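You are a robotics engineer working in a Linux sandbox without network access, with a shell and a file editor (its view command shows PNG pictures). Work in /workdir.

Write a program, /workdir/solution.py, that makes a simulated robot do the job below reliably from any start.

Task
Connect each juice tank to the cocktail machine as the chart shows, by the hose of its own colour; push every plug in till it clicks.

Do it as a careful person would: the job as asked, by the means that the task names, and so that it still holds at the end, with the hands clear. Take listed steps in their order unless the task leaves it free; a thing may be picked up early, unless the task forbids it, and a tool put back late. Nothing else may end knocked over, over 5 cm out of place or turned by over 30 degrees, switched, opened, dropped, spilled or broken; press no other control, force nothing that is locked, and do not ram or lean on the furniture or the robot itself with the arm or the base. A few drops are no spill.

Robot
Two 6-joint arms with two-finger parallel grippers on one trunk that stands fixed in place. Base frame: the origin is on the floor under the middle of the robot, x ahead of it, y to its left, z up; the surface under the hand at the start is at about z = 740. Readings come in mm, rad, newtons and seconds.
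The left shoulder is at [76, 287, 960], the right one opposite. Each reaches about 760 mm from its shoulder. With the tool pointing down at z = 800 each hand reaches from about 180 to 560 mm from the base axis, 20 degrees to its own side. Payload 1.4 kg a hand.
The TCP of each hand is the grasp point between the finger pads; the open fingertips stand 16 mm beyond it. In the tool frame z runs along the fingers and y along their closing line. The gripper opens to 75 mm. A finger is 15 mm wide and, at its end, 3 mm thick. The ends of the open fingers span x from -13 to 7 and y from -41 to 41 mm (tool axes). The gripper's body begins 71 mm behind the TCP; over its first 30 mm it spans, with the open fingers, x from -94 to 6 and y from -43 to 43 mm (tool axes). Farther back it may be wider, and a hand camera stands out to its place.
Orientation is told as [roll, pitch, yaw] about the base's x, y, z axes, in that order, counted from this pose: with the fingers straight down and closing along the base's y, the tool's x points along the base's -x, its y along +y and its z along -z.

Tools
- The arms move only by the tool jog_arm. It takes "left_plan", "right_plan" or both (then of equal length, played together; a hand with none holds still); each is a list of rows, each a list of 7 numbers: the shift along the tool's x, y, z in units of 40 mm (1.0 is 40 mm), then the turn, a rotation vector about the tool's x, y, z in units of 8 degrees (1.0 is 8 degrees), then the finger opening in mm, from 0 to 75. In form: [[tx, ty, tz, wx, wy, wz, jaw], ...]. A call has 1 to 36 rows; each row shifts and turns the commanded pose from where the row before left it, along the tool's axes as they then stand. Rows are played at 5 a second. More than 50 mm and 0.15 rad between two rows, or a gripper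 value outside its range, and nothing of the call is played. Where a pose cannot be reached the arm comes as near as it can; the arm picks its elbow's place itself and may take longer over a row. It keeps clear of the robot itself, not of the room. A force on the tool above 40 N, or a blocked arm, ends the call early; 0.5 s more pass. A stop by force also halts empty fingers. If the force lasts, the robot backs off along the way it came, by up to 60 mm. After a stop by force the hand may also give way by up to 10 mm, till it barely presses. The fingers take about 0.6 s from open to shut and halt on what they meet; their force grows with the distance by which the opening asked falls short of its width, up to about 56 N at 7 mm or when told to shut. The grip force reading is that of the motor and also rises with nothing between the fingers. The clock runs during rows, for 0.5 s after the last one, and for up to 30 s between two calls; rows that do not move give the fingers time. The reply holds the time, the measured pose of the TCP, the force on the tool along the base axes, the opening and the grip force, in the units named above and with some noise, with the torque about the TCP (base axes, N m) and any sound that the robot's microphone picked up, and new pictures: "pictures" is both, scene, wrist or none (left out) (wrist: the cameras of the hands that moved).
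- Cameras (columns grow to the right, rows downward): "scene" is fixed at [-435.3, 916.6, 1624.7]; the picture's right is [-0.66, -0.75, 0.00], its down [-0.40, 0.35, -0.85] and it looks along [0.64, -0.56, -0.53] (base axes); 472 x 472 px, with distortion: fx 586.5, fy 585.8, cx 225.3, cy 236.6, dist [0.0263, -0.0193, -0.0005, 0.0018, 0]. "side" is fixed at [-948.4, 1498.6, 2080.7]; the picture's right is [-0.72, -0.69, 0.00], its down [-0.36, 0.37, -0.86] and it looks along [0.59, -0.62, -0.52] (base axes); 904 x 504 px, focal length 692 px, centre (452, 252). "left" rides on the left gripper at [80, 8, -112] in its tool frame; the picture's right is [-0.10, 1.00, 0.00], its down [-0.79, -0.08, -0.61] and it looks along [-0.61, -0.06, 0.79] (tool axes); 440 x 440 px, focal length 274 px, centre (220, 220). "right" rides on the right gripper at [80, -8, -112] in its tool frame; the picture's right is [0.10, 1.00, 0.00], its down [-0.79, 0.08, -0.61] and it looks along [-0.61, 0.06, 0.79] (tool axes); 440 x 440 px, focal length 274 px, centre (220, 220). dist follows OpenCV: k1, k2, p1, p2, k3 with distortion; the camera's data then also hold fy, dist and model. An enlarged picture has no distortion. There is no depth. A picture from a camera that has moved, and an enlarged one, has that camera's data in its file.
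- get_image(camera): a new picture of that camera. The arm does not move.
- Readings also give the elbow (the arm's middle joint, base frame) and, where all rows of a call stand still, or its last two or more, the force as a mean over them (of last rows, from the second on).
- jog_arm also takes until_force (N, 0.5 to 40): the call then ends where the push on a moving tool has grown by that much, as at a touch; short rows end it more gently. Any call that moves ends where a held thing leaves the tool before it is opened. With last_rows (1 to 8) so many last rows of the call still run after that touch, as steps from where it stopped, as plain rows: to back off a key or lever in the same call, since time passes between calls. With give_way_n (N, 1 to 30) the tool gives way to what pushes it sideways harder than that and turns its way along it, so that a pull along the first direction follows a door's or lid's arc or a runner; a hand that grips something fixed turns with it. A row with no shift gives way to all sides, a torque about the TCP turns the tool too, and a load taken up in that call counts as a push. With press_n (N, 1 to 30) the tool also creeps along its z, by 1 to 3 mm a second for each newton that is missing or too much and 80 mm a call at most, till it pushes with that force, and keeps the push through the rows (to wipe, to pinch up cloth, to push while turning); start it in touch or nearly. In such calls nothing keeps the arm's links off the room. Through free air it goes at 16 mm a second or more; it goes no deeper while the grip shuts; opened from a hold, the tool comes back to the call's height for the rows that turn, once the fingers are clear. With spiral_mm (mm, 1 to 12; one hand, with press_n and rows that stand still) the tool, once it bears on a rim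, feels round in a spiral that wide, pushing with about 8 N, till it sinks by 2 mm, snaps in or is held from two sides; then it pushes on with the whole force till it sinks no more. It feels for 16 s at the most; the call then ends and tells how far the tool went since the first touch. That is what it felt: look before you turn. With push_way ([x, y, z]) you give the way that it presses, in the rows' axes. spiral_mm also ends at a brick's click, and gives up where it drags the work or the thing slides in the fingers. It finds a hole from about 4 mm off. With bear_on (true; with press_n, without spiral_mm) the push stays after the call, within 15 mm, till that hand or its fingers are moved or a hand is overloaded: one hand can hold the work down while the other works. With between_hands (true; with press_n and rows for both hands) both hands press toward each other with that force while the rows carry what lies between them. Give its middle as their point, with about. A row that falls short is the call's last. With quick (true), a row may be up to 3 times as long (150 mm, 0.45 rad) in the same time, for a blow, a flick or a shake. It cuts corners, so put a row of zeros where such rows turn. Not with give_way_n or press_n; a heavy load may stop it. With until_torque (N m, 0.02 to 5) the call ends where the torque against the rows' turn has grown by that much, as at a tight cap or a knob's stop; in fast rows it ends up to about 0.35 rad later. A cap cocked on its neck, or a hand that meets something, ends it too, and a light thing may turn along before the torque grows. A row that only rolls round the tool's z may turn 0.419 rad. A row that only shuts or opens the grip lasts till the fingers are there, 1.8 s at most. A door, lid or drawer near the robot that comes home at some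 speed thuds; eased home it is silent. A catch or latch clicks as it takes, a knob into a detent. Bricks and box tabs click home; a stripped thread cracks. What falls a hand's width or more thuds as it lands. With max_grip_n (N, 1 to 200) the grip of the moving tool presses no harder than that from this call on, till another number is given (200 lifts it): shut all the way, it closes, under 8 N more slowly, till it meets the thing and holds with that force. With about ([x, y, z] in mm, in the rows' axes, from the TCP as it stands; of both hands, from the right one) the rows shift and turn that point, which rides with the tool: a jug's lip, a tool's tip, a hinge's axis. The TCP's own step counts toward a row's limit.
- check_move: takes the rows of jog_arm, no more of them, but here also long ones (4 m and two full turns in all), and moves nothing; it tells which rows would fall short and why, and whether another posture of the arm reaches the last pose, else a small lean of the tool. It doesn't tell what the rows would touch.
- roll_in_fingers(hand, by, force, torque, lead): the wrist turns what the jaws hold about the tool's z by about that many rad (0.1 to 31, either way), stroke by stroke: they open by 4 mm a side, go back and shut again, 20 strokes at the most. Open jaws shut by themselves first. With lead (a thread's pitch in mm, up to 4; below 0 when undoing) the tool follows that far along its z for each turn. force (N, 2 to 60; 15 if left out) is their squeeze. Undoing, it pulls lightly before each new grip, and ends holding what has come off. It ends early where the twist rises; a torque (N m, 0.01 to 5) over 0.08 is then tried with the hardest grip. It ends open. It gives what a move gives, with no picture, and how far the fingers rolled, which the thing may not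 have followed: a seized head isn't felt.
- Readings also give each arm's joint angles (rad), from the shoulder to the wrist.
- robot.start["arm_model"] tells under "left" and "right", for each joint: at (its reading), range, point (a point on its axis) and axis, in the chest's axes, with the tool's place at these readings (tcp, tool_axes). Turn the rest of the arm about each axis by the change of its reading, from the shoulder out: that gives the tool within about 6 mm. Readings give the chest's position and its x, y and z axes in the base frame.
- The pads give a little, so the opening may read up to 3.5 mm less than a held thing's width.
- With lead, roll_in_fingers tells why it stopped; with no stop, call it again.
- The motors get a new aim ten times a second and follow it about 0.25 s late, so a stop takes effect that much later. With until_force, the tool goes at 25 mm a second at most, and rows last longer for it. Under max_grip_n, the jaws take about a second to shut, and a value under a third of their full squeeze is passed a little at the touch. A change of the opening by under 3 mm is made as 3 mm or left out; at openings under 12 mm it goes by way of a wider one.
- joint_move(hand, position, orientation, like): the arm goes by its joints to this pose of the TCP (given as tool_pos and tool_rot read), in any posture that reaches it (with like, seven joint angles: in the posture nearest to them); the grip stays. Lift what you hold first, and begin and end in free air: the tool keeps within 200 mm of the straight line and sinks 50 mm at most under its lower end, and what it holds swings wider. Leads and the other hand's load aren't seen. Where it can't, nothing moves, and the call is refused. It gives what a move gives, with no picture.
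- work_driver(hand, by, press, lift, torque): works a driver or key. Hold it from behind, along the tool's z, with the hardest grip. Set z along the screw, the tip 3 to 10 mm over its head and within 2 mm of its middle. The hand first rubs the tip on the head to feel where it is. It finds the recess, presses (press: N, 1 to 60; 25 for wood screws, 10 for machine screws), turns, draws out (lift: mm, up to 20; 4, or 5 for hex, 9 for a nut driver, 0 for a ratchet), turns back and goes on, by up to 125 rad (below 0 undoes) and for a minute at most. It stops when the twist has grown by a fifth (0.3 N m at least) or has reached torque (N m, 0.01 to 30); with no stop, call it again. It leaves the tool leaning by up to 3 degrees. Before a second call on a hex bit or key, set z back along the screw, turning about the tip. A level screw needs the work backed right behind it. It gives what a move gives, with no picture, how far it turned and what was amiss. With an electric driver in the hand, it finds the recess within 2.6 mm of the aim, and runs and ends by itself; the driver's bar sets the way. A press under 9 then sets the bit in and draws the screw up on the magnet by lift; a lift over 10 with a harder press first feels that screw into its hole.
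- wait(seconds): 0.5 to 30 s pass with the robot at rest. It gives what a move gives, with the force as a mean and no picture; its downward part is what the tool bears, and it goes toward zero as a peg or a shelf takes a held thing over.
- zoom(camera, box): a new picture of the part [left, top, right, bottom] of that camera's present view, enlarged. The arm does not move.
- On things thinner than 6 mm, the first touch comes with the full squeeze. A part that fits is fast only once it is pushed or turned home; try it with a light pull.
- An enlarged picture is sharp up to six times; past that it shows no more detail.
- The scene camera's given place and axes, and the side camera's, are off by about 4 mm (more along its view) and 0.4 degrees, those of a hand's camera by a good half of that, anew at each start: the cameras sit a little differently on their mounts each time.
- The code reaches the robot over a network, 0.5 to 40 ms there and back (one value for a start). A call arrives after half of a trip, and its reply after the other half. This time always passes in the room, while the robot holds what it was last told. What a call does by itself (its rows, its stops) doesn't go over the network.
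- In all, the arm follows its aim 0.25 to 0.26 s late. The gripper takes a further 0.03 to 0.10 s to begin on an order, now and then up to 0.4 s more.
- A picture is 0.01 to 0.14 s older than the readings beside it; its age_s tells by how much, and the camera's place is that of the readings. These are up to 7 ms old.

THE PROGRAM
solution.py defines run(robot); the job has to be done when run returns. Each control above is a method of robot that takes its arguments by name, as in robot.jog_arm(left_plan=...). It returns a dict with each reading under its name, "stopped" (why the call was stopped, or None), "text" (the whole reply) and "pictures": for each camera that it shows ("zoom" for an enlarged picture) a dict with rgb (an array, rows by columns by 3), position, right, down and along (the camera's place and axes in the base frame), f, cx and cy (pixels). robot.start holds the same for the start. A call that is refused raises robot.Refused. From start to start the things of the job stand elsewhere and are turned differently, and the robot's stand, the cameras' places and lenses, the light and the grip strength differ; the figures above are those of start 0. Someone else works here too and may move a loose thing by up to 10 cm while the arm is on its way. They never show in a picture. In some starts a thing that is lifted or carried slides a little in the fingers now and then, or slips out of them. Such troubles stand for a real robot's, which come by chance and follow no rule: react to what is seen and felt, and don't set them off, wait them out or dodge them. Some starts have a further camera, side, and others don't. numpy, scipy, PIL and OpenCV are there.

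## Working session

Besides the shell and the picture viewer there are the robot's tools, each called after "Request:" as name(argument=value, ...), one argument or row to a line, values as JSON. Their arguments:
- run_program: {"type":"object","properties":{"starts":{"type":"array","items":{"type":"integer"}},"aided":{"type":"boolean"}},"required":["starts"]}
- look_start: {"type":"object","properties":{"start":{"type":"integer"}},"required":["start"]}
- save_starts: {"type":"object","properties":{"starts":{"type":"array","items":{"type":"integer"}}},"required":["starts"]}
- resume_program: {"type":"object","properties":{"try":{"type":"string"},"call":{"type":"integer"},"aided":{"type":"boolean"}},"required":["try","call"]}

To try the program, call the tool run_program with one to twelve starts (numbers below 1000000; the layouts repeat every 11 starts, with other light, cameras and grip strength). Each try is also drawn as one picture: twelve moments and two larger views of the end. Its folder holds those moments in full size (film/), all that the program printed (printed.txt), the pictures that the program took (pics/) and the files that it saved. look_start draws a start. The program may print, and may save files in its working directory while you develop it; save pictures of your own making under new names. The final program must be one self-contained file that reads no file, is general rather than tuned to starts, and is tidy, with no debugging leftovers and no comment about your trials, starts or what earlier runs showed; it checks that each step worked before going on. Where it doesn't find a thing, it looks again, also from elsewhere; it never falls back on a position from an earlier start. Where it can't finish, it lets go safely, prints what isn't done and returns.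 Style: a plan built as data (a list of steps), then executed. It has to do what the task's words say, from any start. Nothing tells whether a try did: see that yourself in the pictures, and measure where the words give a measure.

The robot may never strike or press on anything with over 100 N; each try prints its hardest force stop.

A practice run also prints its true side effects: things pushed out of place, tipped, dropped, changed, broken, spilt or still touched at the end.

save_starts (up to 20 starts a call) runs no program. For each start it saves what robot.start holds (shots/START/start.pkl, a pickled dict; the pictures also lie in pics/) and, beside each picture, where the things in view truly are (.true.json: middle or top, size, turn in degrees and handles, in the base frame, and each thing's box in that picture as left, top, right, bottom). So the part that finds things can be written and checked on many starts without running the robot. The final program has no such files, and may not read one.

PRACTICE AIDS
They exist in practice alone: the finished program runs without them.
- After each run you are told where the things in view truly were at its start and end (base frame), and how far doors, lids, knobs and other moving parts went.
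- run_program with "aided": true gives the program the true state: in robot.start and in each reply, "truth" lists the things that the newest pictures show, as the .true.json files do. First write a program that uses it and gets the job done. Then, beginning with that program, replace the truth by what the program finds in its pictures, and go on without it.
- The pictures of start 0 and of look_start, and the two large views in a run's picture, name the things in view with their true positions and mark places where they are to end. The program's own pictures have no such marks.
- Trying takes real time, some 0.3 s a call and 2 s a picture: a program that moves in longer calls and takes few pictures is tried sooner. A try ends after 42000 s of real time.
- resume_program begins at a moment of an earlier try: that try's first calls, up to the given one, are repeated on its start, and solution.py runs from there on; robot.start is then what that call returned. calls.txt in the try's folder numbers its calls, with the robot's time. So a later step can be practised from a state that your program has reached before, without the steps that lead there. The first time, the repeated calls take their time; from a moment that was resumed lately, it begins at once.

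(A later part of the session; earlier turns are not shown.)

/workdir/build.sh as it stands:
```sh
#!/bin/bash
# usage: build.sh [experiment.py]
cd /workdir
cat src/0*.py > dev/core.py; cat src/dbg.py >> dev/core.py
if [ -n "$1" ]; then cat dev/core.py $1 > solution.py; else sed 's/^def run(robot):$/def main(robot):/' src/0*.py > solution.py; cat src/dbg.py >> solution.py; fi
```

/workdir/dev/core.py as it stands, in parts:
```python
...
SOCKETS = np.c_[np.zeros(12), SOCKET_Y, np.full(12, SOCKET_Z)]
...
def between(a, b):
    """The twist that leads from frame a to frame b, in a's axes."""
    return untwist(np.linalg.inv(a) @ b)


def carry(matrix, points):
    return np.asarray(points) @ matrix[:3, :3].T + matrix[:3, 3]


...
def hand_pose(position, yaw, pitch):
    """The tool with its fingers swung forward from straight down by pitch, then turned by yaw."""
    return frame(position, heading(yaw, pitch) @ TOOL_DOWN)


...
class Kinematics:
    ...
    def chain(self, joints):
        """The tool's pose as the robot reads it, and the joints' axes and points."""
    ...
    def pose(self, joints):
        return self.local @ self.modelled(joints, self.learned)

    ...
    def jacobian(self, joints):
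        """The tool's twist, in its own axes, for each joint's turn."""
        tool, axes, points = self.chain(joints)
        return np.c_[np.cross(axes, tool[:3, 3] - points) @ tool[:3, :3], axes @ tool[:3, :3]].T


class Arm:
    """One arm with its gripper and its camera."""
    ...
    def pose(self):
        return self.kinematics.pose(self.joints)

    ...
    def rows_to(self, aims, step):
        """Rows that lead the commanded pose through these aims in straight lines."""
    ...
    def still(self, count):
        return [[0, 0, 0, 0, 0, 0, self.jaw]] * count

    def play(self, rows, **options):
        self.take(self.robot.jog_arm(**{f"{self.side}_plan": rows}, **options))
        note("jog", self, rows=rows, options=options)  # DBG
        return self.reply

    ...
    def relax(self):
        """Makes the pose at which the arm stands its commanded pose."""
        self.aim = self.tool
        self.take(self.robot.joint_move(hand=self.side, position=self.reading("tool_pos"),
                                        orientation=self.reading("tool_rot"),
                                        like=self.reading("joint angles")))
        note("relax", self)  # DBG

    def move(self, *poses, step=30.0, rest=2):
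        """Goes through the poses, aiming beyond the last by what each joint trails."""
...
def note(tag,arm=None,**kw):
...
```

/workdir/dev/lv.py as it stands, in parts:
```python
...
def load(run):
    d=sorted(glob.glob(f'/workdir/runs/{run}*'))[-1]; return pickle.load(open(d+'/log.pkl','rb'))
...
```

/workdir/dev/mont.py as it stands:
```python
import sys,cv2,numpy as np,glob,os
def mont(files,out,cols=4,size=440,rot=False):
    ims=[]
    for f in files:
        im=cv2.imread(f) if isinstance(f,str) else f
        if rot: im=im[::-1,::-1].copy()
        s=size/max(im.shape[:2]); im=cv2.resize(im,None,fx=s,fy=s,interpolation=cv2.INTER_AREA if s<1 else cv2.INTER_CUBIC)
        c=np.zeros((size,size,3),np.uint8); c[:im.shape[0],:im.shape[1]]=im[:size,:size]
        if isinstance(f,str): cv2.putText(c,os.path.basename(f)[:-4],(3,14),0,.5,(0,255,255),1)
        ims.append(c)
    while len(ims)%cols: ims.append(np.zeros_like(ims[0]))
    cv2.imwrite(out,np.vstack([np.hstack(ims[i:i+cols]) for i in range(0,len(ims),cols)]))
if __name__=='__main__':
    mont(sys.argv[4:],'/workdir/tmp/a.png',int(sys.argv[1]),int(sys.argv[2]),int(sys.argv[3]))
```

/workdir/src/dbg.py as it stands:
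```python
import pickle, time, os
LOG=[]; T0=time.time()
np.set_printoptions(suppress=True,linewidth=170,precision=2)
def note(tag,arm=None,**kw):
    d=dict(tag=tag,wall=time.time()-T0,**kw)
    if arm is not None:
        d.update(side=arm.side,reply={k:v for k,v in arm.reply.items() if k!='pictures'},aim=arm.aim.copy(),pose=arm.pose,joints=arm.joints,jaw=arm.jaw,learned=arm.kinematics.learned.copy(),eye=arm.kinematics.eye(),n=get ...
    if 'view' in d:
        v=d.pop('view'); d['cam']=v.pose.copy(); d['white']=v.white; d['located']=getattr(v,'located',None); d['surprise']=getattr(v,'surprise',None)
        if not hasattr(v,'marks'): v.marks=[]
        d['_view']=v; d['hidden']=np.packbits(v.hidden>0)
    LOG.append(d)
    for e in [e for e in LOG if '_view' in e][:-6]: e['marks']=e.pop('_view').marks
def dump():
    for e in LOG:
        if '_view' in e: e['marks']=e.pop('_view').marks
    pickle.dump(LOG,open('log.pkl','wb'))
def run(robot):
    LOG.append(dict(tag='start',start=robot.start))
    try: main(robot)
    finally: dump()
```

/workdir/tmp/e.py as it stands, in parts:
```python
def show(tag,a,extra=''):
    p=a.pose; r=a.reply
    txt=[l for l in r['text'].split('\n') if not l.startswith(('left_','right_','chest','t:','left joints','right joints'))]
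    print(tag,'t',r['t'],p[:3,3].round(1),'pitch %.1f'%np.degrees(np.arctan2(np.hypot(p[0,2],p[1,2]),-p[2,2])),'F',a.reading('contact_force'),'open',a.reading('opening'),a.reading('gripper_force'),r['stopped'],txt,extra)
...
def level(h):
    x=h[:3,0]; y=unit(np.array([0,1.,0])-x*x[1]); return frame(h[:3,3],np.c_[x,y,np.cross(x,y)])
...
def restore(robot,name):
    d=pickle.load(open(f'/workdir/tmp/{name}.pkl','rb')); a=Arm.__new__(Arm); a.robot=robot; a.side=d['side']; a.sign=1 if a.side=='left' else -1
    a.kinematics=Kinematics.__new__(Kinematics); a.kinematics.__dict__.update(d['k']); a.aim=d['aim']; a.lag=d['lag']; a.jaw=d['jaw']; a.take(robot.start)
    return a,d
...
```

```bash
cd /workdir && cat runs/010_start9/printed.txt | head -24; python3 dev/lv.py 010 3 440 1; python3 -c "
import sys; sys.path.insert(0,'dev')
from lv import *
L=load('010')
for e in L[-3:]:
    if 'reply' in e: print(e['tag'], e['reply']['stopped'], e['reply'].keys(), e['reply']['text'])
"; ls runs/010_start9/pics
```

```text
[ 0.92  2.24 -0.92]
[-1.41 -0.3  -0.73]
tip [-6.64 -0.09 -0.17]
d3 t 47.2 [-33.3 350.4  50.3] pitch 41.1 F [-2.7, 0.9, 0.9] open 15.6 55.4 None [] [ 1.45 -0.84  0.52]
d7 t 48.3 [-32.9 350.3  50.5] pitch 40.5 F [-6.6, 0.7, 5.0] open 15.6 54.4 None [] [ 1.82 -0.75  0.35]
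tip [ 2.08 -0.71  0.41]
saved at call 17
F0 t 50.7 [-32.2 350.2  50.6] pitch 39.6 F [-9.5, 0.3, 7.3] open 15.6 54.9 None [] [ 2.31 -0.77 -0.09]
      [-9.12, 1.25, 7.29] [-0.01, -0.27, -0.08] [0. 0. 0. 0. 0. 0.]
F3 t 52.5 [-31.6 350.   50.9] pitch 39.7 F [-12.8, -0.5, 7.3] open 15.6 54.9 None [] [ 2.94 -1.    0.27]
      [-11.94, 0.68, 7.29] [0.02, -0.21, -0.04] [ 0.   -0.01 -0.02 -0.07 -0.    0.  ]
F6 t 54.2 [-25.2 350.   51.3] pitch 40.3 F [-7.4, 0.9, 0.5] open 15.6 55.1 None [] [ 9.44 -1.03  1.06]
      [-8.27, 0.27, 1.74] [0.0, 0.13, 0.0] [ 0.   -0.01 -0.03 -0.13 -0.    0.  ]
F9 t 56.0 [-24.1 349.9  51.7] pitch 40.6 F [-9.0, -0.2, 0.4] open 15.6 55.0 None [] [10.6  -1.    1.62]
      [-9.66, 0.77, 0.04] [0.01, 0.21, -0.08] [ 0.   -0.02 -0.05 -0.2  -0.    0.  ]
F12 t 57.7 [-22.7 349.7  52.2] pitch 40.9 F [-12.1, -0.1, -0.9] open 15.6 54.6 None [] [12.06 -1.12  2.31]
      [-12.09, 0.55, -0.34] [-0.02, 0.25, -0.1] [ 0.   -0.03 -0.06 -0.27 -0.    0.  ]
F15 t 59.5 [-21.6 349.7  52.8] pitch 41.2 F [-13.7, 1.1, -1.5] open 15.6 54.9 None [] [13.22 -1.19  3.06]
      [-14.06, 0.08, -0.9] [0.01, 0.28, 0.01] [ 0.   -0.03 -0.08 -0.33 -0.    0.  ]
F18 t 61.2 [-20.1 349.5  53.3] pitch 41.5 F [-16.9, -0.4, -0.6] open 15.6 54.5 None [] [14.78 -1.37  3.72]
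      [-16.41, -0.36, -0.86] [0.01, 0.36, 0.01] [ 0.   -0.04 -0.1  -0.39 -0.01  0.  ]
F21 t 62.9 [-18.9 349.4  53.7] pitch 41.8 F [-18.8, -0.7, -0.8] open 15.6 54.7 None [] [16.05 -1.45  4.32]
      [-18.44, -0.2, -1.21] [0.04, 0.4, -0.02] [ 0.   -0.05 -0.11 -0.46 -0.01  0.  ]
F24 t 64.7 [-14.4 349.4  54.5] pitch 42.9 F [-17.6, -0.7, -5.3] open 15.6 55.1 None ['heard: snap'] [20.64 -1.43  5.85]
jog None dict_keys(['stopped', 'text', 't', 'left_tool_pos', 'left_tool_rot', 'left_contact_force', 'left_mean force', 'left_torque', 'left_opening', 'left_gripper_force', 'left_joint angles', 'left_elbow', 'right_tool_pos', 'right_tool_rot', 'right_contact_force', 'right_mean force', 'right_torque', 'right_opening', 'right_gripper_force', 'right_joint angles', 'right_elbow', "left joints allow a turn about the tool's z of", 'chest position', 'chest axes', 'heard', 'truth']) t: 64.7
left_tool_pos: [452.9, 311.1, 794.2]
left_tool_rot: [-0.063, -0.758, 0.044]
left_contact_force: [-17.6, -0.7, -5.3]
left_mean force: [-19.08, -0.14, -5.12]
left_torque: [0.02, 0.53, -0.01]
left_opening: 15.6
left_gripper_force: 55.1
left_joint angles: [-0.058, 0.372, 0.0, 2.402, -0.389, 1.497, -0.01]
left_elbow: [176.1, 307.1, 1205.9]
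right_tool_pos: [298.7, -331.7, 980.1]
right_tool_rot: [-0.004, -0.438, 0.005]
right_contact_force: [2.1, 2.2, 1.4]
right_mean force: [2.11, 0.42, 1.61]
right_torque: [-0.01, 0.04, -0.01]
right_opening: 74.9
right_gripper_force: 0.2
right_joint angles: [-0.15, -0.36, 0.0, 2.133, 0.934, 1.508, -0.141]
right_elbow: [-12.2, -289.0, 1206.9]
left joints allow a turn about the tool's z of: [1.92, -1.92]
chest position: [-0.1, -0.1, 960.0]
chest axes: [[1.0, 0.0, 0.0002], [0.0, 1.0, -0.0001], [-0.0002, 0.0001, 1.0]]
heard: snap
jog stopped in row 5 (left hand): the arm was blocked; the commanded pose is now the measured one dict_keys(['stopped', 'text', 't', 'left_tool_pos', 'left_tool_rot', 'left_contact_force', 'left_mean force', 'left_torque', 'left_opening', 'left_gripper_force', 'left_joint angles', 'left_elbow', 'right_tool_pos', 'right_tool_rot', 'right_contact_force', 'right_mean force', 'right_torque', 'right_opening', 'right_gripper_force', 'right_joint angles', 'right_elbow', "left joints allow a turn about the tool's z of", 'chest position', 'chest axes', 'stops so far', 'stopped in row 5 (left hand)', 'truth']) t: 66.2
left_tool_pos: [449.2, 312.7, 791.5]
left_tool_rot: [-0.053, -0.742, 0.037]
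left_contact_force: [0.3, -0.5, -1.2]
left_mean force: [-20.69, -0.04, -3.91]
left_torque: [0.04, 0.08, -0.02]
left_opening: 15.6
left_gripper_force: 55.1
left_joint angles: [-0.059, 0.374, 0.0, 2.405, -0.377, 1.503, -0.017]
left_elbow: [176.1, 307.1, 1205.9]
right_tool_pos: [298.8, -331.7, 980.0]
right_tool_rot: [-0.004, -0.438, 0.005]
right_contact_force: [0.9, 0.8, -0.2]
right_mean force: [2.22, 0.85, 1.23]
right_torque: [-0.02, 0.04, -0.04]
right_opening: 74.9
right_gripper_force: 0.0
right_joint angles: [-0.148, -0.36, 0.0, 2.133, 0.934, 1.51, -0.141]
right_elbow: [-12.2, -289.0, 1206.9]
left joints allow a turn about the tool's z of: [2.094, -2.094]
chest position: [0.2, -0.2, 960.0]
chest axes: [[1.0, -0.0002, 0.0], [0.0002, 1.0, 0.0], [0.0, 0.0, 1.0]]
stops so far: 1
stopped in row 5 (left hand): the arm was blocked; the commanded pose is now the measured one
relax None dict_keys(['stopped', 'text', 't', 'left_tool_pos', 'left_tool_rot', 'left_contact_force', 'left_torque', 'left_opening', 'left_gripper_force', 'left_joint angles', 'left_elbow', 'right_tool_pos', 'right_tool_rot', 'right_contact_force', 'right_torque', 'right_opening', 'right_gripper_force', 'right_joint angles', 'right_elbow', 'chest position', 'chest axes', 'stops so far', 'truth']) t: 66.9
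left_tool_pos: [447.4, 313.5, 789.8]
left_tool_rot: [-0.053, -0.735, 0.038]
left_contact_force: [1.8, 0.2, -2.4]
left_torque: [0.0, 0.08, -0.02]
left_opening: 15.6
left_gripper_force: 55.2
left_joint angles: [-0.061, 0.375, 0.0, 2.405, -0.374, 1.503, -0.017]
left_elbow: [176.1, 307.1, 1205.9]
right_tool_pos: [298.7, -331.6, 980.0]
right_tool_rot: [-0.004, -0.438, 0.007]
right_contact_force: [0.0, 0.6, -0.3]
right_torque: [0.0, -0.01, -0.04]
right_opening: 74.9
right_gripper_force: 0.0
right_joint angles: [-0.148, -0.36, 0.0, 2.133, 0.934, 1.51, -0.14]
right_elbow: [-12.2, -289.0, 1206.9]
chest position: [0.2, -0.2, 960.0]
chest axes: [[1.0, 0.0, -0.0001], [0.0, 1.0, 0.0], [0.0001, 0.0, 1.0]]
stops so far: 1
048_left.json
048_left.png
052_left.json
052_left.png
053_zoom.json
053_zoom.png
054_zoom.json
054_zoom.png
059_left.json
059_left.png
060_zoom.json
060_zoom.png
061_zoom.json
061_zoom.png
```

View /workdir/tmp/a.png

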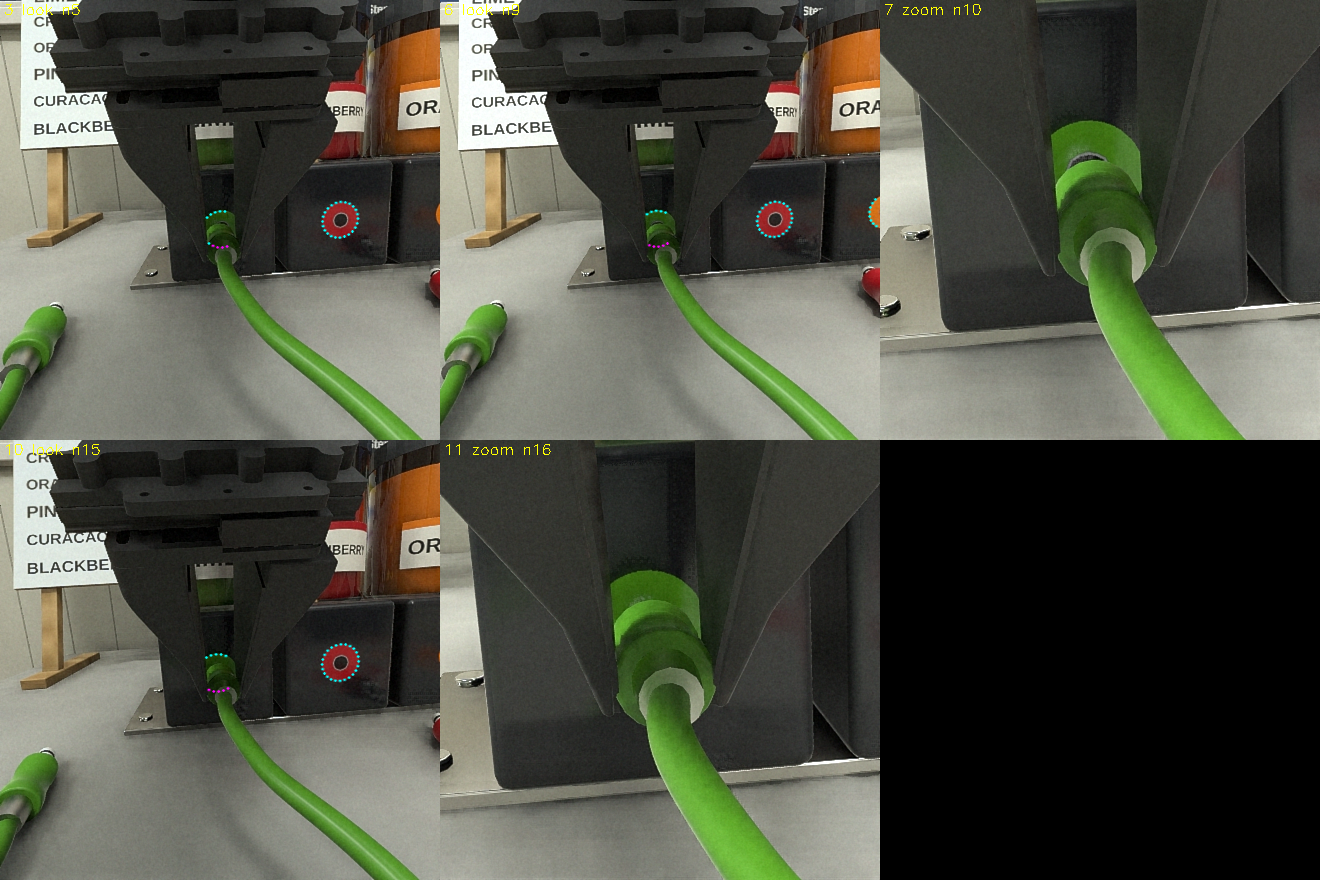

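```bash
cd /workdir && tail -14 runs/010_start9/calls.txt; cat > dev/e5.py <<'EOF'
STIFF=np.array([80,80,80,10,10,10.])
def main(robot):
    a,d=restore(robot,'s9b'); h=d['h']; h2=level(h); sock=0
    def tip(): return carry(a.pose@h,(28,0,0))-SOCKETS[sock]
    a.relax(); a.relax(); show('home',a,tip()); qh=a.joints
    def lead(F):
        J=a.kinematics.jacobian(qh); f=a.kinematics.pose(qh)[:3,:3].T@F
        return J.T@np.r_[f,np.cross(carry(h,(28,0,0)),f)]/1000/STIFF
    def go(F,step=12,rest=3):
        qc=qh+lead(F); aim=a.kinematics.chain(qc)[0]
        rows=a.rows_to([aim],step)+a.still(rest); a.aim=aim
        r=a.play(rows); dv=between(a.tool,aim)
        print(F,len(rows),'dq',(qc-a.joints).round(3),'dist %.0f ang %.3f'%(np.linalg.norm(dv[:3]),np.linalg.norm(dv[3:])),r.get('left_mean force'),tip(),r['stopped'])
        if r['stopped']: a.relax(); a.relax(); return False
        return True
    for F in (18,22,23,24,25,26,27,28):
        if not go([F,0,0]): break
    for F in (20,24,26,28,30,32,34):
        if not go([F,0,-7]): break
    for rest in (0,1,2):
        go([18,0,0]); go([33,0,0],step=45,rest=rest) and go([0,0,0])
EOF
cat dev/ex.py dev/e5.py > tmp/e.py; ./build.sh tmp/e.py
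```

```text
49 49.4 s get_image
50 49.5 s zoom
51 49.6 s zoom
52 50.7 s jog_arm
53 52.5 s jog_arm
54 54.2 s jog_arm
55 56.0 s jog_arm
56 57.7 s jog_arm
57 59.5 s jog_arm
58 61.2 s jog_arm
59 62.9 s jog_arm
60 64.7 s jog_arm
61 66.2 s jog_arm
62 66.9 s joint_move
```

Request:
resume_program(
  try="010_start9",
  call=62,
  aided=true,
)

```text
start 9: the program ran to its end; ended at 111 s after 27 calls; force stops 0; side effects: cm green hose b is still touched; picture: runs/011_start9/film.png
truly, at the start (base frame, mm): green hose middle [297.0, 311.0, 744.0]; green hose plug middle [396.0, 375.0, 748.0], turned -71.0 degrees; green hose plug middle [414.0, 318.0, 748.0], turned -73.0 degrees; red hose middle [305.0, 216.0, 747.0]; red hose plug middle [413.0, 192.0, 748.0], turned -117.0 degrees; red hose plug middle [408.0, 171.0, 748.0], turned -100.0 degrees; orange hose middle [253.0, 73.0, 744.0]; orange hose plug middle [370.0, 83.0, 748.0], turned -100.0 degrees; orange hose plug middle [360.0, 24.0, 748.0], turned -100.0 degrees; yellow hose middle [252.0, -139.0, 746.0]; yellow hose plug middle [363.0, -151.0, 749.0], turned -81.0 degrees; yellow hose plug middle [365.0, -106.0, 748.0], turned -88.0 degrees; blue hose middle [278.0, -180.0, 744.0]; blue hose plug middle [367.0, -253.0, 748.0], turned -112.0 degrees; blue hose plug middle [396.0, -200.0, 748.0], turned -115.0 degrees; purple hose middle [276.0, -448.0, 744.0]
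truly, at the end (base frame, mm): green hose middle [338.0, 343.0, 755.0]; green hose plug middle [434.0, 410.0, 749.0], turned -75.0 degrees; green hose plug middle [464.0, 313.0, 780.0], turned -92.0 degrees; red hose middle [308.0, 219.0, 744.0]; red hose plug middle [419.0, 198.0, 749.0], turned -114.0 degrees; red hose plug middle [408.0, 169.0, 749.0], turned -103.0 degrees; orange hose middle [253.0, 73.0, 744.0]; orange hose plug middle [370.0, 83.0, 748.0], turned -100.0 degrees; orange hose plug middle [360.0, 24.0, 748.0], turned -100.0 degrees; yellow hose middle [252.0, -139.0, 746.0]; yellow hose plug middle [363.0, -151.0, 749.0], turned -81.0 degrees; yellow hose plug middle [365.0, -106.0, 748.0], turned -88.0 degrees; blue hose middle [278.0, -180.0, 744.0]; blue hose plug middle [367.0, -253.0, 748.0], turned -112.0 degrees; blue hose plug middle [396.0, -200.0, 748.0], turned -115.0 degrees; purple hose middle [276.0, -448.0, 744.0]
home t 68.4 [-20.3 351.6  50.4] pitch 41.6 F [1.2, -0.5, -1.4] open 15.6 55.2 None ['stops so far: 1'] [14.61  0.85  0.85]
[18, 0, 0] 17 dq [-0.   -0.04 -0.09 -0.38 -0.   -0.  ] dist 152 ang 0.511 [-11.2, 0.05, -6.77] [19.17 -0.8   5.12] None
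[22, 0, 0] 6 dq [ 0.   -0.05 -0.12 -0.46 -0.01 -0.  ] dist 186 ang 0.624 [-14.46, -0.18, -6.43] [20.2  -0.71  5.85] None
[23, 0, 0] 4 dq [ 0.   -0.05 -0.12 -0.48 -0.01 -0.  ] dist 194 ang 0.653 [-15.61, -0.26, -6.1] [20.4  -0.6   6.08] None
[24, 0, 0] 4 dq [ 0.   -0.05 -0.13 -0.52 -0.01  0.  ] dist 207 ang 0.699 [-16.85, -0.12, -6.35] [16.11  0.17  2.46] stopped in row 4 (left hand): the arm was blocked; the commanded pose is now the measured one
[20, 0, -7] 14 dq [ 0.   -0.01 -0.08 -0.31 -0.   -0.  ] dist 118 ang 0.399 [-14.2, 0.15, 0.63] [18.13 -0.7   3.91] None
[24, 0, -7] 6 dq [ 0.   -0.02 -0.1  -0.39 -0.01 -0.  ] dist 151 ang 0.511 [-18.31, -0.1, 1.66] [19.52 -1.25  4.7 ] None
[26, 0, -7] 5 dq [ 0.   -0.02 -0.11 -0.43 -0.01 -0.  ] dist 168 ang 0.569 [-20.91, -0.1, 2.32] [20.02 -1.15  5.13] None
[28, 0, -7] 5 dq [ 0.   -0.03 -0.12 -0.48 -0.01 -0.  ] dist 184 ang 0.626 [-21.74, -0.33, 1.07] [20.24 -1.07  5.49] None
[30, 0, -7] 5 dq [ 0.   -0.03 -0.14 -0.53 -0.01  0.  ] dist 205 ang 0.695 [-24.02, -0.4, 1.55] [17.18 -0.01  3.06] stopped in row 5 (left hand): the arm was blocked; the commanded pose is now the measured one
[18, 0, 0] 17 dq [ 0.   -0.04 -0.1  -0.37 -0.   -0.  ] dist 152 ang 0.508 [-13.58, -0.3, -4.2] [19.28 -0.4   4.94] None
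[33, 0, 0] 4 dq [ 0.   -0.07 -0.19 -0.69 -0.01  0.  ] dist 280 ang 0.947 None [17.2  -0.17  4.64] stopped in row 4 (left hand): the arm was blocked; the commanded pose is now the measured one
[18, 0, 0] 17 dq [ 0.   -0.04 -0.11 -0.35 -0.01 -0.  ] dist 152 ang 0.497 [-13.26, -0.29, -6.26] [19.18 -0.14  6.03] None
[33, 0, 0] 5 dq [ 0.   -0.07 -0.2  -0.68 -0.01  0.  ] dist 280 ang 0.940 None [17.05  0.15  5.39] stopped in row 5 (left hand): the arm was blocked; the commanded pose is now the measured one
[18, 0, 0] 17 dq [-0.   -0.03 -0.11 -0.34 -0.   -0.  ] dist 152 ang 0.492 [-13.21, 0.19, -8.42] [19.09 -1.14  6.51] None
[33, 0, 0] 6 dq [ 0.   -0.07 -0.2  -0.67 -0.01  0.  ] dist 280 ang 0.936 [-20.29, 0.05, -12.71] [16.52 -0.21  5.25] stopped in row 6 (left hand): the arm was blocked; the commanded pose is now the measured one
```

```bash
cd /workdir && cat runs/011_start9/printed.txt
```

```text
home t 68.4 [-20.3 351.6  50.4] pitch 41.6 F [1.2, -0.5, -1.4] open 15.6 55.2 None ['stops so far: 1'] [14.61  0.85  0.85]
[18, 0, 0] 17 dq [-0.   -0.04 -0.09 -0.38 -0.   -0.  ] dist 152 ang 0.511 [-11.2, 0.05, -6.77] [19.17 -0.8   5.12] None
[22, 0, 0] 6 dq [ 0.   -0.05 -0.12 -0.46 -0.01 -0.  ] dist 186 ang 0.624 [-14.46, -0.18, -6.43] [20.2  -0.71  5.85] None
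[23, 0, 0] 4 dq [ 0.   -0.05 -0.12 -0.48 -0.01 -0.  ] dist 194 ang 0.653 [-15.61, -0.26, -6.1] [20.4  -0.6   6.08] None
[24, 0, 0] 4 dq [ 0.   -0.05 -0.13 -0.52 -0.01  0.  ] dist 207 ang 0.699 [-16.85, -0.12, -6.35] [16.11  0.17  2.46] stopped in row 4 (left hand): the arm was blocked; the commanded pose is now the measured one
[20, 0, -7] 14 dq [ 0.   -0.01 -0.08 -0.31 -0.   -0.  ] dist 118 ang 0.399 [-14.2, 0.15, 0.63] [18.13 -0.7   3.91] None
[24, 0, -7] 6 dq [ 0.   -0.02 -0.1  -0.39 -0.01 -0.  ] dist 151 ang 0.511 [-18.31, -0.1, 1.66] [19.52 -1.25  4.7 ] None
[26, 0, -7] 5 dq [ 0.   -0.02 -0.11 -0.43 -0.01 -0.  ] dist 168 ang 0.569 [-20.91, -0.1, 2.32] [20.02 -1.15  5.13] None
[28, 0, -7] 5 dq [ 0.   -0.03 -0.12 -0.48 -0.01 -0.  ] dist 184 ang 0.626 [-21.74, -0.33, 1.07] [20.24 -1.07  5.49] None
[30, 0, -7] 5 dq [ 0.   -0.03 -0.14 -0.53 -0.01  0.  ] dist 205 ang 0.695 [-24.02, -0.4, 1.55] [17.18 -0.01  3.06] stopped in row 5 (left hand): the arm was blocked; the commanded pose is now the measured one
[18, 0, 0] 17 dq [ 0.   -0.04 -0.1  -0.37 -0.   -0.  ] dist 152 ang 0.508 [-13.58, -0.3, -4.2] [19.28 -0.4   4.94] None
[33, 0, 0] 4 dq [ 0.   -0.07 -0.19 -0.69 -0.01  0.  ] dist 280 ang 0.947 None [17.2  -0.17  4.64] stopped in row 4 (left hand): the arm was blocked; the commanded pose is now the measured one
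[18, 0, 0] 17 dq [ 0.   -0.04 -0.11 -0.35 -0.01 -0.  ] dist 152 ang 0.497 [-13.26, -0.29, -6.26] [19.18 -0.14  6.03] None
[33, 0, 0] 5 dq [ 0.   -0.07 -0.2  -0.68 -0.01  0.  ] dist 280 ang 0.940 None [17.05  0.15  5.39] stopped in row 5 (left hand): the arm was blocked; the commanded pose is now the measured one
[18, 0, 0] 17 dq [-0.   -0.03 -0.11 -0.34 -0.   -0.  ] dist 152 ang 0.492 [-13.21, 0.19, -8.42] [19.09 -1.14  6.51] None
[33, 0, 0] 6 dq [ 0.   -0.07 -0.2  -0.67 -0.01  0.  ] dist 280 ang 0.936 [-20.29, 0.05, -12.71] [16.52 -0.21  5.25] stopped in row 6 (left hand): the arm was blocked; the commanded pose is now the measured one
```

```bash
cd /workdir && ./build.sh; cat > dev/t11.py <<'EOF'
import sys,pickle,json,glob; sys.path.insert(0,'dev')
from core import *
from mont import mont
ims=[]
for s in range(11):
    st=pickle.load(open(f'shots/{s}/start.pkl','rb'))
    ys,xs=np.meshgrid(np.arange(560,-560,-1.75),np.arange(520,150,-1.75))
    P=np.stack([xs,ys,np.full_like(xs,746)],-1)
    out=np.zeros(P.shape,np.uint8)
    for cam in ('left','right'):
        p=st['pictures'][cam]; R=np.array([p['right'],p['down'],p['along']]); c=(P-p['position'])@R.T
        uv=(p['f']*c[...,:2]/c[...,2:]+[p['cx'],p['cy']]).astype(np.float32)
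        im=cv2.remap(p['rgb'],uv,None,cv2.INTER_LINEAR)
        m=(ys>0) if cam=='left' else (ys<=0)
        out[m]=im[m]
    T={}
    for f in glob.glob(f'shots/{s}/pics/*.true.json'):
        d=json.load(open(f))
        for t in (d if isinstance(d,list) else d.get('things',[])):
            if 'plug' in t['name']: T[tuple(t['middle'])]=t
    for m,t in T.items():
        a=np.radians(t.get('turn',t.get('yaw',0))+90); d=np.array([np.cos(a),np.sin(a)])*20
        px=lambda q:(int((560-q[1])/1.75),int((520-q[0])/1.75))
        cv2.line(out,px(np.array(m[:2])-d),px(np.array(m[:2])+d),(255,255,255),1)
    cv2.putText(out,str(s),(5,20),0,.7,(255,255,0),2)
    ims.append(out[...,::-1])
ims.append(ims[0]*0)
cv2.imwrite('tmp/a.png',np.vstack([np.hstack(ims[i:i+2]) for i in range(0,12,2)]))
EOF
head -c 600 shots/0/pics/000_left.true.json; python3 dev/t11.py
```

```text
{"time_s": 0.0, "things": [{"name": "green hose", "centre": [289.0, 388.0, 744.0], "corners": [[368.0, 339.0, 748.0], [381.0, 398.0, 748.0], [230.0, 424.0, 743.0], [226.0, 366.0, 743.0]], "top_z": 748.0, "box": [397, 22, 440, 141]}, {"name": "green hose plug", "centre": [406.0, 392.0, 748.0], "size": [17.0, 17.0, 52.0], "yaw": -103.0, "tilt": 90, "foot_top_z": [740.0, 757.0], "box": [419, 140, 440, 175]}, {"name": "green hose plug", "centre": [393.0, 334.0, 748.0], "size": [17.0, 17.0, 52.0], "yaw": -103.0, "tilt": 90, "foot_top_z": [740.0, 757.0], "box": [381, 137, 403, 172]}, {"name": "red hTraceback (most recent call last):
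  File "/workdir/dev/t11.py", line 20, in <module>
    if 'plug' in t['name']: T[tuple(t['middle'])]=t
                                    ~^^^^^^^^^^
KeyError: 'middle'
```

View /workdir/tmp/a.png

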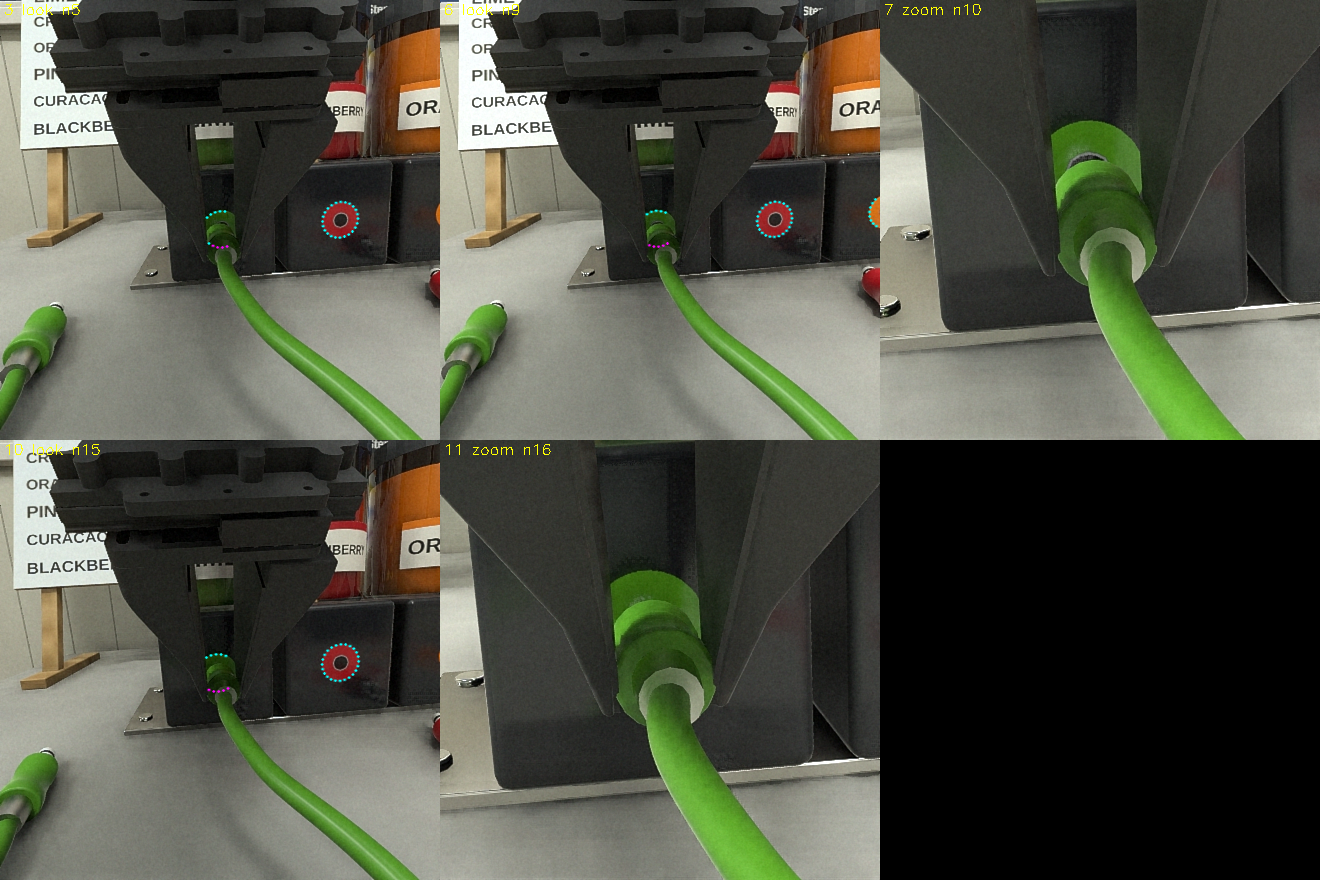

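```bash
cd /workdir && sed -i "s/t\['middle'\]/t['centre']/" dev/t11.py && python3 dev/t11.py
```

```text
(no output)
```

View /workdir/tmp/a.png

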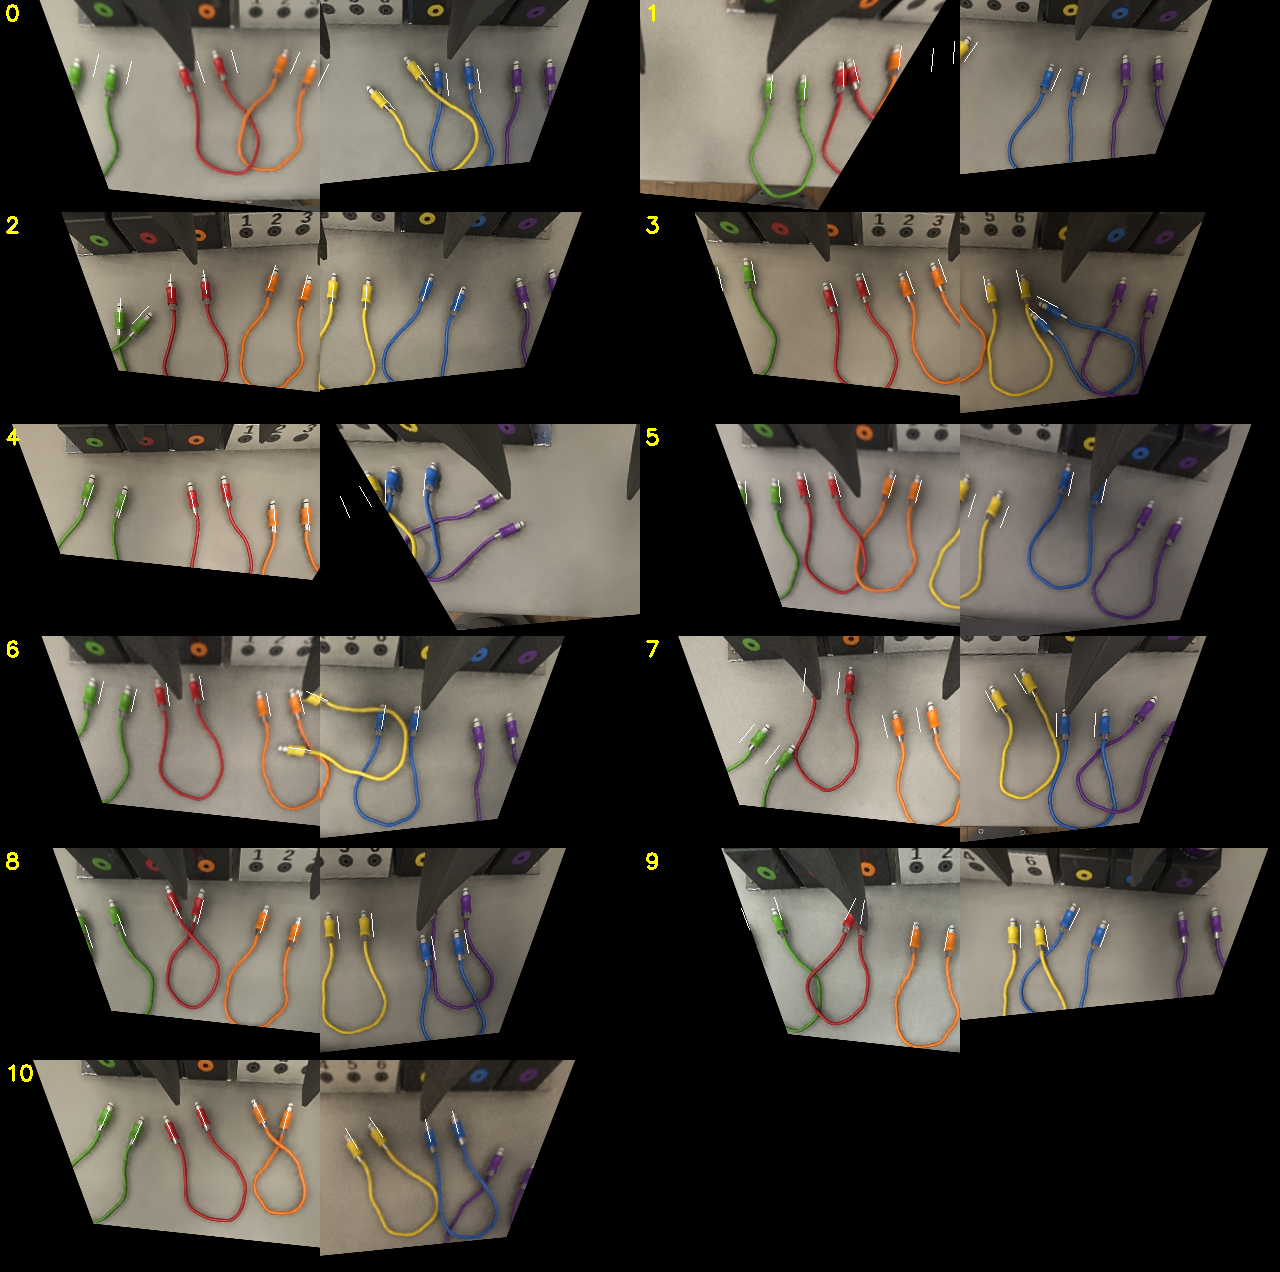

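```bash
cd /workdir && ls runs/010_start9/pics runs/010_start9/film runs/004_start2/pics | head -70; python3 dev/mont.py 3 440 0 runs/010_start9/pics/054_zoom.png runs/010_start9/pics/061_zoom.png shots/2/pics/000_scene.png shots/0/pics/000_scene.png shots/5/pics/000_scene.png shots/7/pics/000_scene.png shots/3/pics/000_scene.png shots/4/pics/000_scene.png shots/6/pics/000_scene.png
```

```text
runs/004_start2/pics:
000_left.json
000_left.png
000_right.json
000_right.png
000_scene.json
000_scene.png
000_side.json
000_side.png
002_left.json
002_left.png
003_left.json
003_left.png
005_left.json
005_left.png
006_left.json
006_left.png
008_left.json
008_left.png
009_left.json
009_left.png
010_left.json
010_left.png
012_left.json
012_left.png
013_left.json
013_left.png
015_left.json
015_left.png
016_left.json
016_left.png
017_left.json
017_left.png
019_left.json
019_left.png
020_left.json
020_left.png
022_left.json
022_left.png
023_left.json
023_left.png
024_left.json
024_left.png
026_left.json
026_left.png
027_left.json
027_left.png
029_left.json
029_left.png
030_left.json
030_left.png
031_left.json
031_left.png
033_left.json
033_left.png
034_left.json
034_left.png
035_left.json
035_left.png
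037_left.json
037_left.png
038_left.json
038_left.png
039_left.json
039_left.png
041_left.json
041_left.png
042_left.json
042_left.png
043_left.json
```

View /workdir/tmp/a.png

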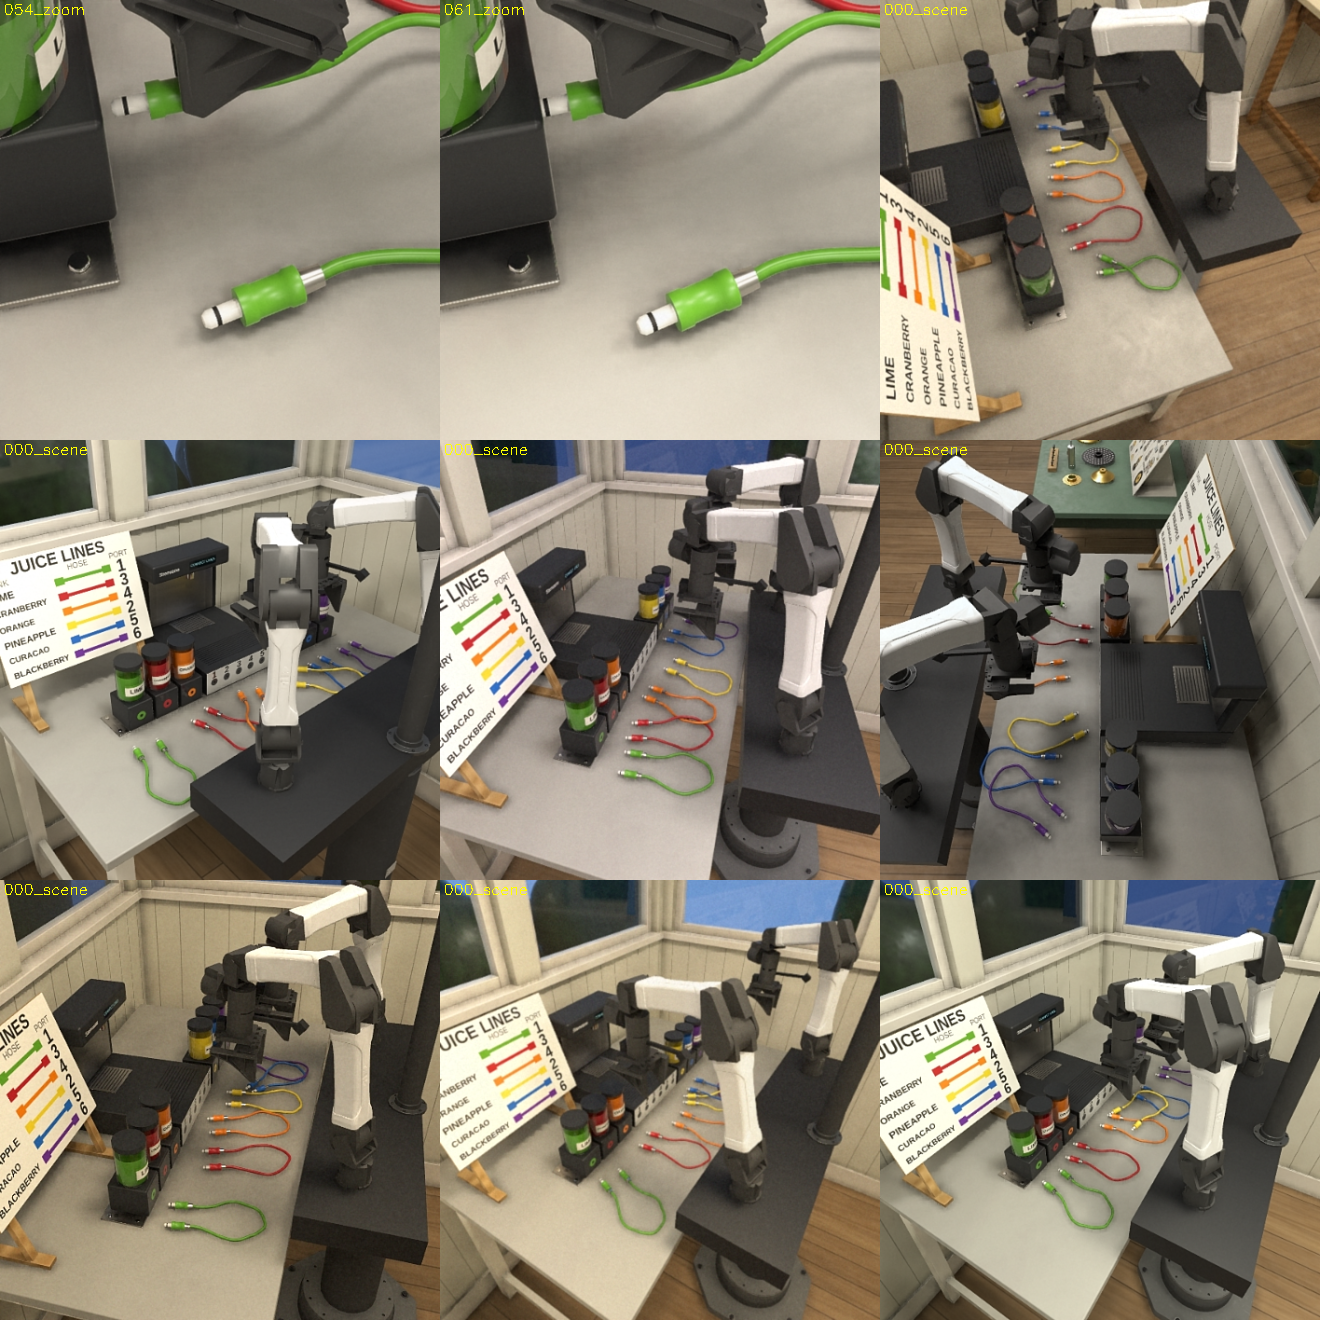

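```bash
cd /workdir && cat > dev/e6.py <<'EOF'
def main(robot):
    a=Arm(robot,'left'); b=Arm(robot,'right')
    b.move(hand_pose((-170,-330,240),0,25))
    a.move(hand_pose((-90,200,150),0,43))
    def row(A,B):
        p=between(A,B); return np.r_[p[:3]/40,np.degrees(p[3:])/8,30].tolist()
    def chk(pos,yaw,pitch):
        T=hand_pose(np.add(pos,(0,0,740)),yaw,pitch)
        r=robot.check_move(left_plan=[row(a.aim,T)])
        return r
    print(chk((400,200,20),0,43)); print(chk((250,200,120),0,43))
    res={}
    for y in (-100,0,100,300,450):
      for yaw in (0,-45,45,-85,85):
        line=[]
        for z in (20,60,100,150,220):
            lo,hi=180,440; why=''
            r=chk((hi,y,z),yaw,43)
            if 'short' in r['text'] or 'out of reach' in r['text']: line.append('X'); res[y,yaw,z]=r['text']; continue
            for _ in range(5):
                m=(lo+hi)/2; r=chk((m,y,z),yaw,43)
                if 'short' in r['text'] or 'out of reach' in r['text']: lo=m; why=r['text']
                else: hi=m
            line.append(round(hi)); res[y,yaw,z]=why
        print(y,yaw,line)
    note('res',res=res)
EOF
cat dev/ex.py dev/e6.py > tmp/e.py; ./build.sh tmp/e.py
```

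```text
(no output)
```

Request:
run_program(
  starts=[9],
  aided=true,
)

```text
start 9: the program ran to its end; ended at 24 s after 624 calls; force stops 0; side effects: none; picture: runs/012_start9/film.png
truly, at the start (base frame, mm): green hose middle [297.0, 311.0, 744.0]; green hose plug middle [396.0, 375.0, 748.0], turned -71.0 degrees; green hose plug middle [414.0, 318.0, 748.0], turned -73.0 degrees; red hose middle [305.0, 216.0, 747.0]; red hose plug middle [413.0, 192.0, 748.0], turned -117.0 degrees; red hose plug middle [408.0, 171.0, 748.0], turned -100.0 degrees; orange hose middle [253.0, 73.0, 744.0]; orange hose plug middle [370.0, 83.0, 748.0], turned -100.0 degrees; orange hose plug middle [360.0, 24.0, 748.0], turned -100.0 degrees; yellow hose middle [252.0, -139.0, 746.0]; yellow hose plug middle [363.0, -151.0, 749.0], turned -81.0 degrees; yellow hose plug middle [365.0, -106.0, 748.0], turned -88.0 degrees; blue hose middle [278.0, -180.0, 744.0]; blue hose plug middle [367.0, -253.0, 748.0], turned -112.0 degrees; blue hose plug middle [396.0, -200.0, 748.0], turned -115.0 degrees; purple hose middle [276.0, -448.0, 744.0]
truly, at the end (base frame, mm): green hose middle [297.0, 311.0, 744.0]; green hose plug middle [396.0, 375.0, 748.0], turned -71.0 degrees; green hose plug middle [414.0, 318.0, 748.0], turned -73.0 degrees; red hose middle [305.0, 216.0, 747.0]; red hose plug middle [413.0, 192.0, 748.0], turned -117.0 degrees; red hose plug middle [408.0, 171.0, 748.0], turned -100.0 degrees; orange hose middle [253.0, 73.0, 744.0]; orange hose plug middle [370.0, 83.0, 748.0], turned -100.0 degrees; orange hose plug middle [360.0, 24.0, 748.0], turned -100.0 degrees; yellow hose middle [252.0, -139.0, 746.0];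 yellow hose plug middle [363.0, -151.0, 749.0], turned -81.0 degrees; yellow hose plug middle [365.0, -106.0, 748.0], turned -88.0 degrees; blue hose middle [278.0, -180.0, 744.0]; blue hose plug middle [367.0, -253.0, 748.0], turned -112.0 degrees; blue hose plug middle [396.0, -200.0, 748.0], turned -115.0 degrees; purple hose middle [276.0, -448.0, 744.0]
100.0, 'tilt': 90, 'foot_top_z': [740.0, 757.0]}, {'name': 'orange hose', 'centre': [253.0, 73.0, 744.0], 'corners': [[191.0, 48.0, 743.0], [335.0, 28.0, 748.0], [345.0, 87.0, 748.0], [197.0, 113.0, 743.0]], 'top_z': 748.0}, {'name': 'orange hose plug', 'centre': [370.0, 83.0, 748.0], 'size': [17.0, 17.0, 52.0], 'yaw': -100.0, 'tilt': 90, 'foot_top_z': [740.0, 757.0]}, {'name': 'orange hose plug', 'centre': [360.0, 24.0, 748.0], 'size': [17.0, 17.0, 52.0], 'yaw': -100.0, 'tilt': 90, 'foot_top_z': [740.0, 757.0]}, {'name': 'yellow hose', 'centre': [252.0, -139.0, 746.0], 'corners': [[202.0, -184.0, 749.0], [338.0, -155.0, 750.0], [339.0, -107.0, 748.0], [204.0, -95.0, 743.0]], 'top_z': 750.0}, {'name': 'yellow hose plug', 'centre': [363.0, -151.0, 749.0], 'size': [17.0, 17.0, 52.0], 'yaw': -81.0, 'tilt': 87, 'foot_top_z': [739.0, 759.0]}, {'name': 'yellow hose plug', 'centre': [365.0, -106.0, 748.0], 'size': [17.0, 17.0, 52.0], 'yaw': -88.0, 'tilt': 90, 'foot_top_z': [740.0, 757.0]}, {'name': 'blue hose', 'centre': [278.0, -180.0, 744.0], 'corners': [[343.0, -243.0, 748.0], [372.0, -189.0, 748.0], [249.0, -121.0, 743.0], [211.0, -196.0, 743.0]], 'top_z': 748.0}, {'name': 'blue hose plug', 'centre': [367.0, -253.0, 748.0], 'size': [17.0, 17.0, 52.0], 'yaw': -112.0, 'tilt': 90, 'foot_top_z': [740.0, 757.0]}, {'name': 'blue hose plug', 'centre': [396.0, -200.0, 748.0], 'size': [17.0, 17.0, 52.0], 'yaw': -115.0, 'tilt':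 90, 'foot_top_z': [740.0, 757.0]}, {'name': 'purple hose', 'centre': [276.0, -448.0, 744.0], 'corners': [[231.0, -496.0, 743.0], [368.0, -464.0, 748.0], [358.0, -405.0, 748.0], [223.0, -407.0, 743.0]], 'top_z': 748.0}], 'pictures': {}}
-100 0 [326, 326, 326, 188, 188]
-100 -45 [278, 278, 278, 188, 188]
-100 45 ['X', 'X', 'X', 'X', 'X']
-100 -85 [237, 237, 221, 188, 188]
-100 85 ['X', 'X', 'X', 'X', 'X']
0 0 [318, 326, 318, 188, 188]
0 -45 [278, 278, 278, 188, 188]
0 45 [286, 294, 278, 269, 'X']
0 -85 [237, 237, 221, 188, 188]
0 85 ['X', 'X', 'X', 'X', 'X']
100 0 [326, 326, 318, 188, 188]
100 -45 [278, 278, 278, 188, 188]
100 45 [286, 294, 278, 229, 229]
100 -85 [237, 237, 221, 188, 188]
100 85 ['X', 'X', 'X', 'X', 'X']
300 0 [326, 326, 318, 286, 286]
300 -45 [278, 278, 278, 188, 188]
300 45 [286, 294, 278, 188, 188]
300 -85 [237, 237, 221, 221, 221]
300 85 [237, 237, 229, 229, 229]
450 0 [318, 318, 294, 188, 188]
450 -45 [261, 261, 221, 204, 204]
450 45 [286, 294, 278, 229, 237]
450 -85 ['X', 'X', 'X', 'X', 'X']
450 85 [237, 237, 221, 188, 188]
```

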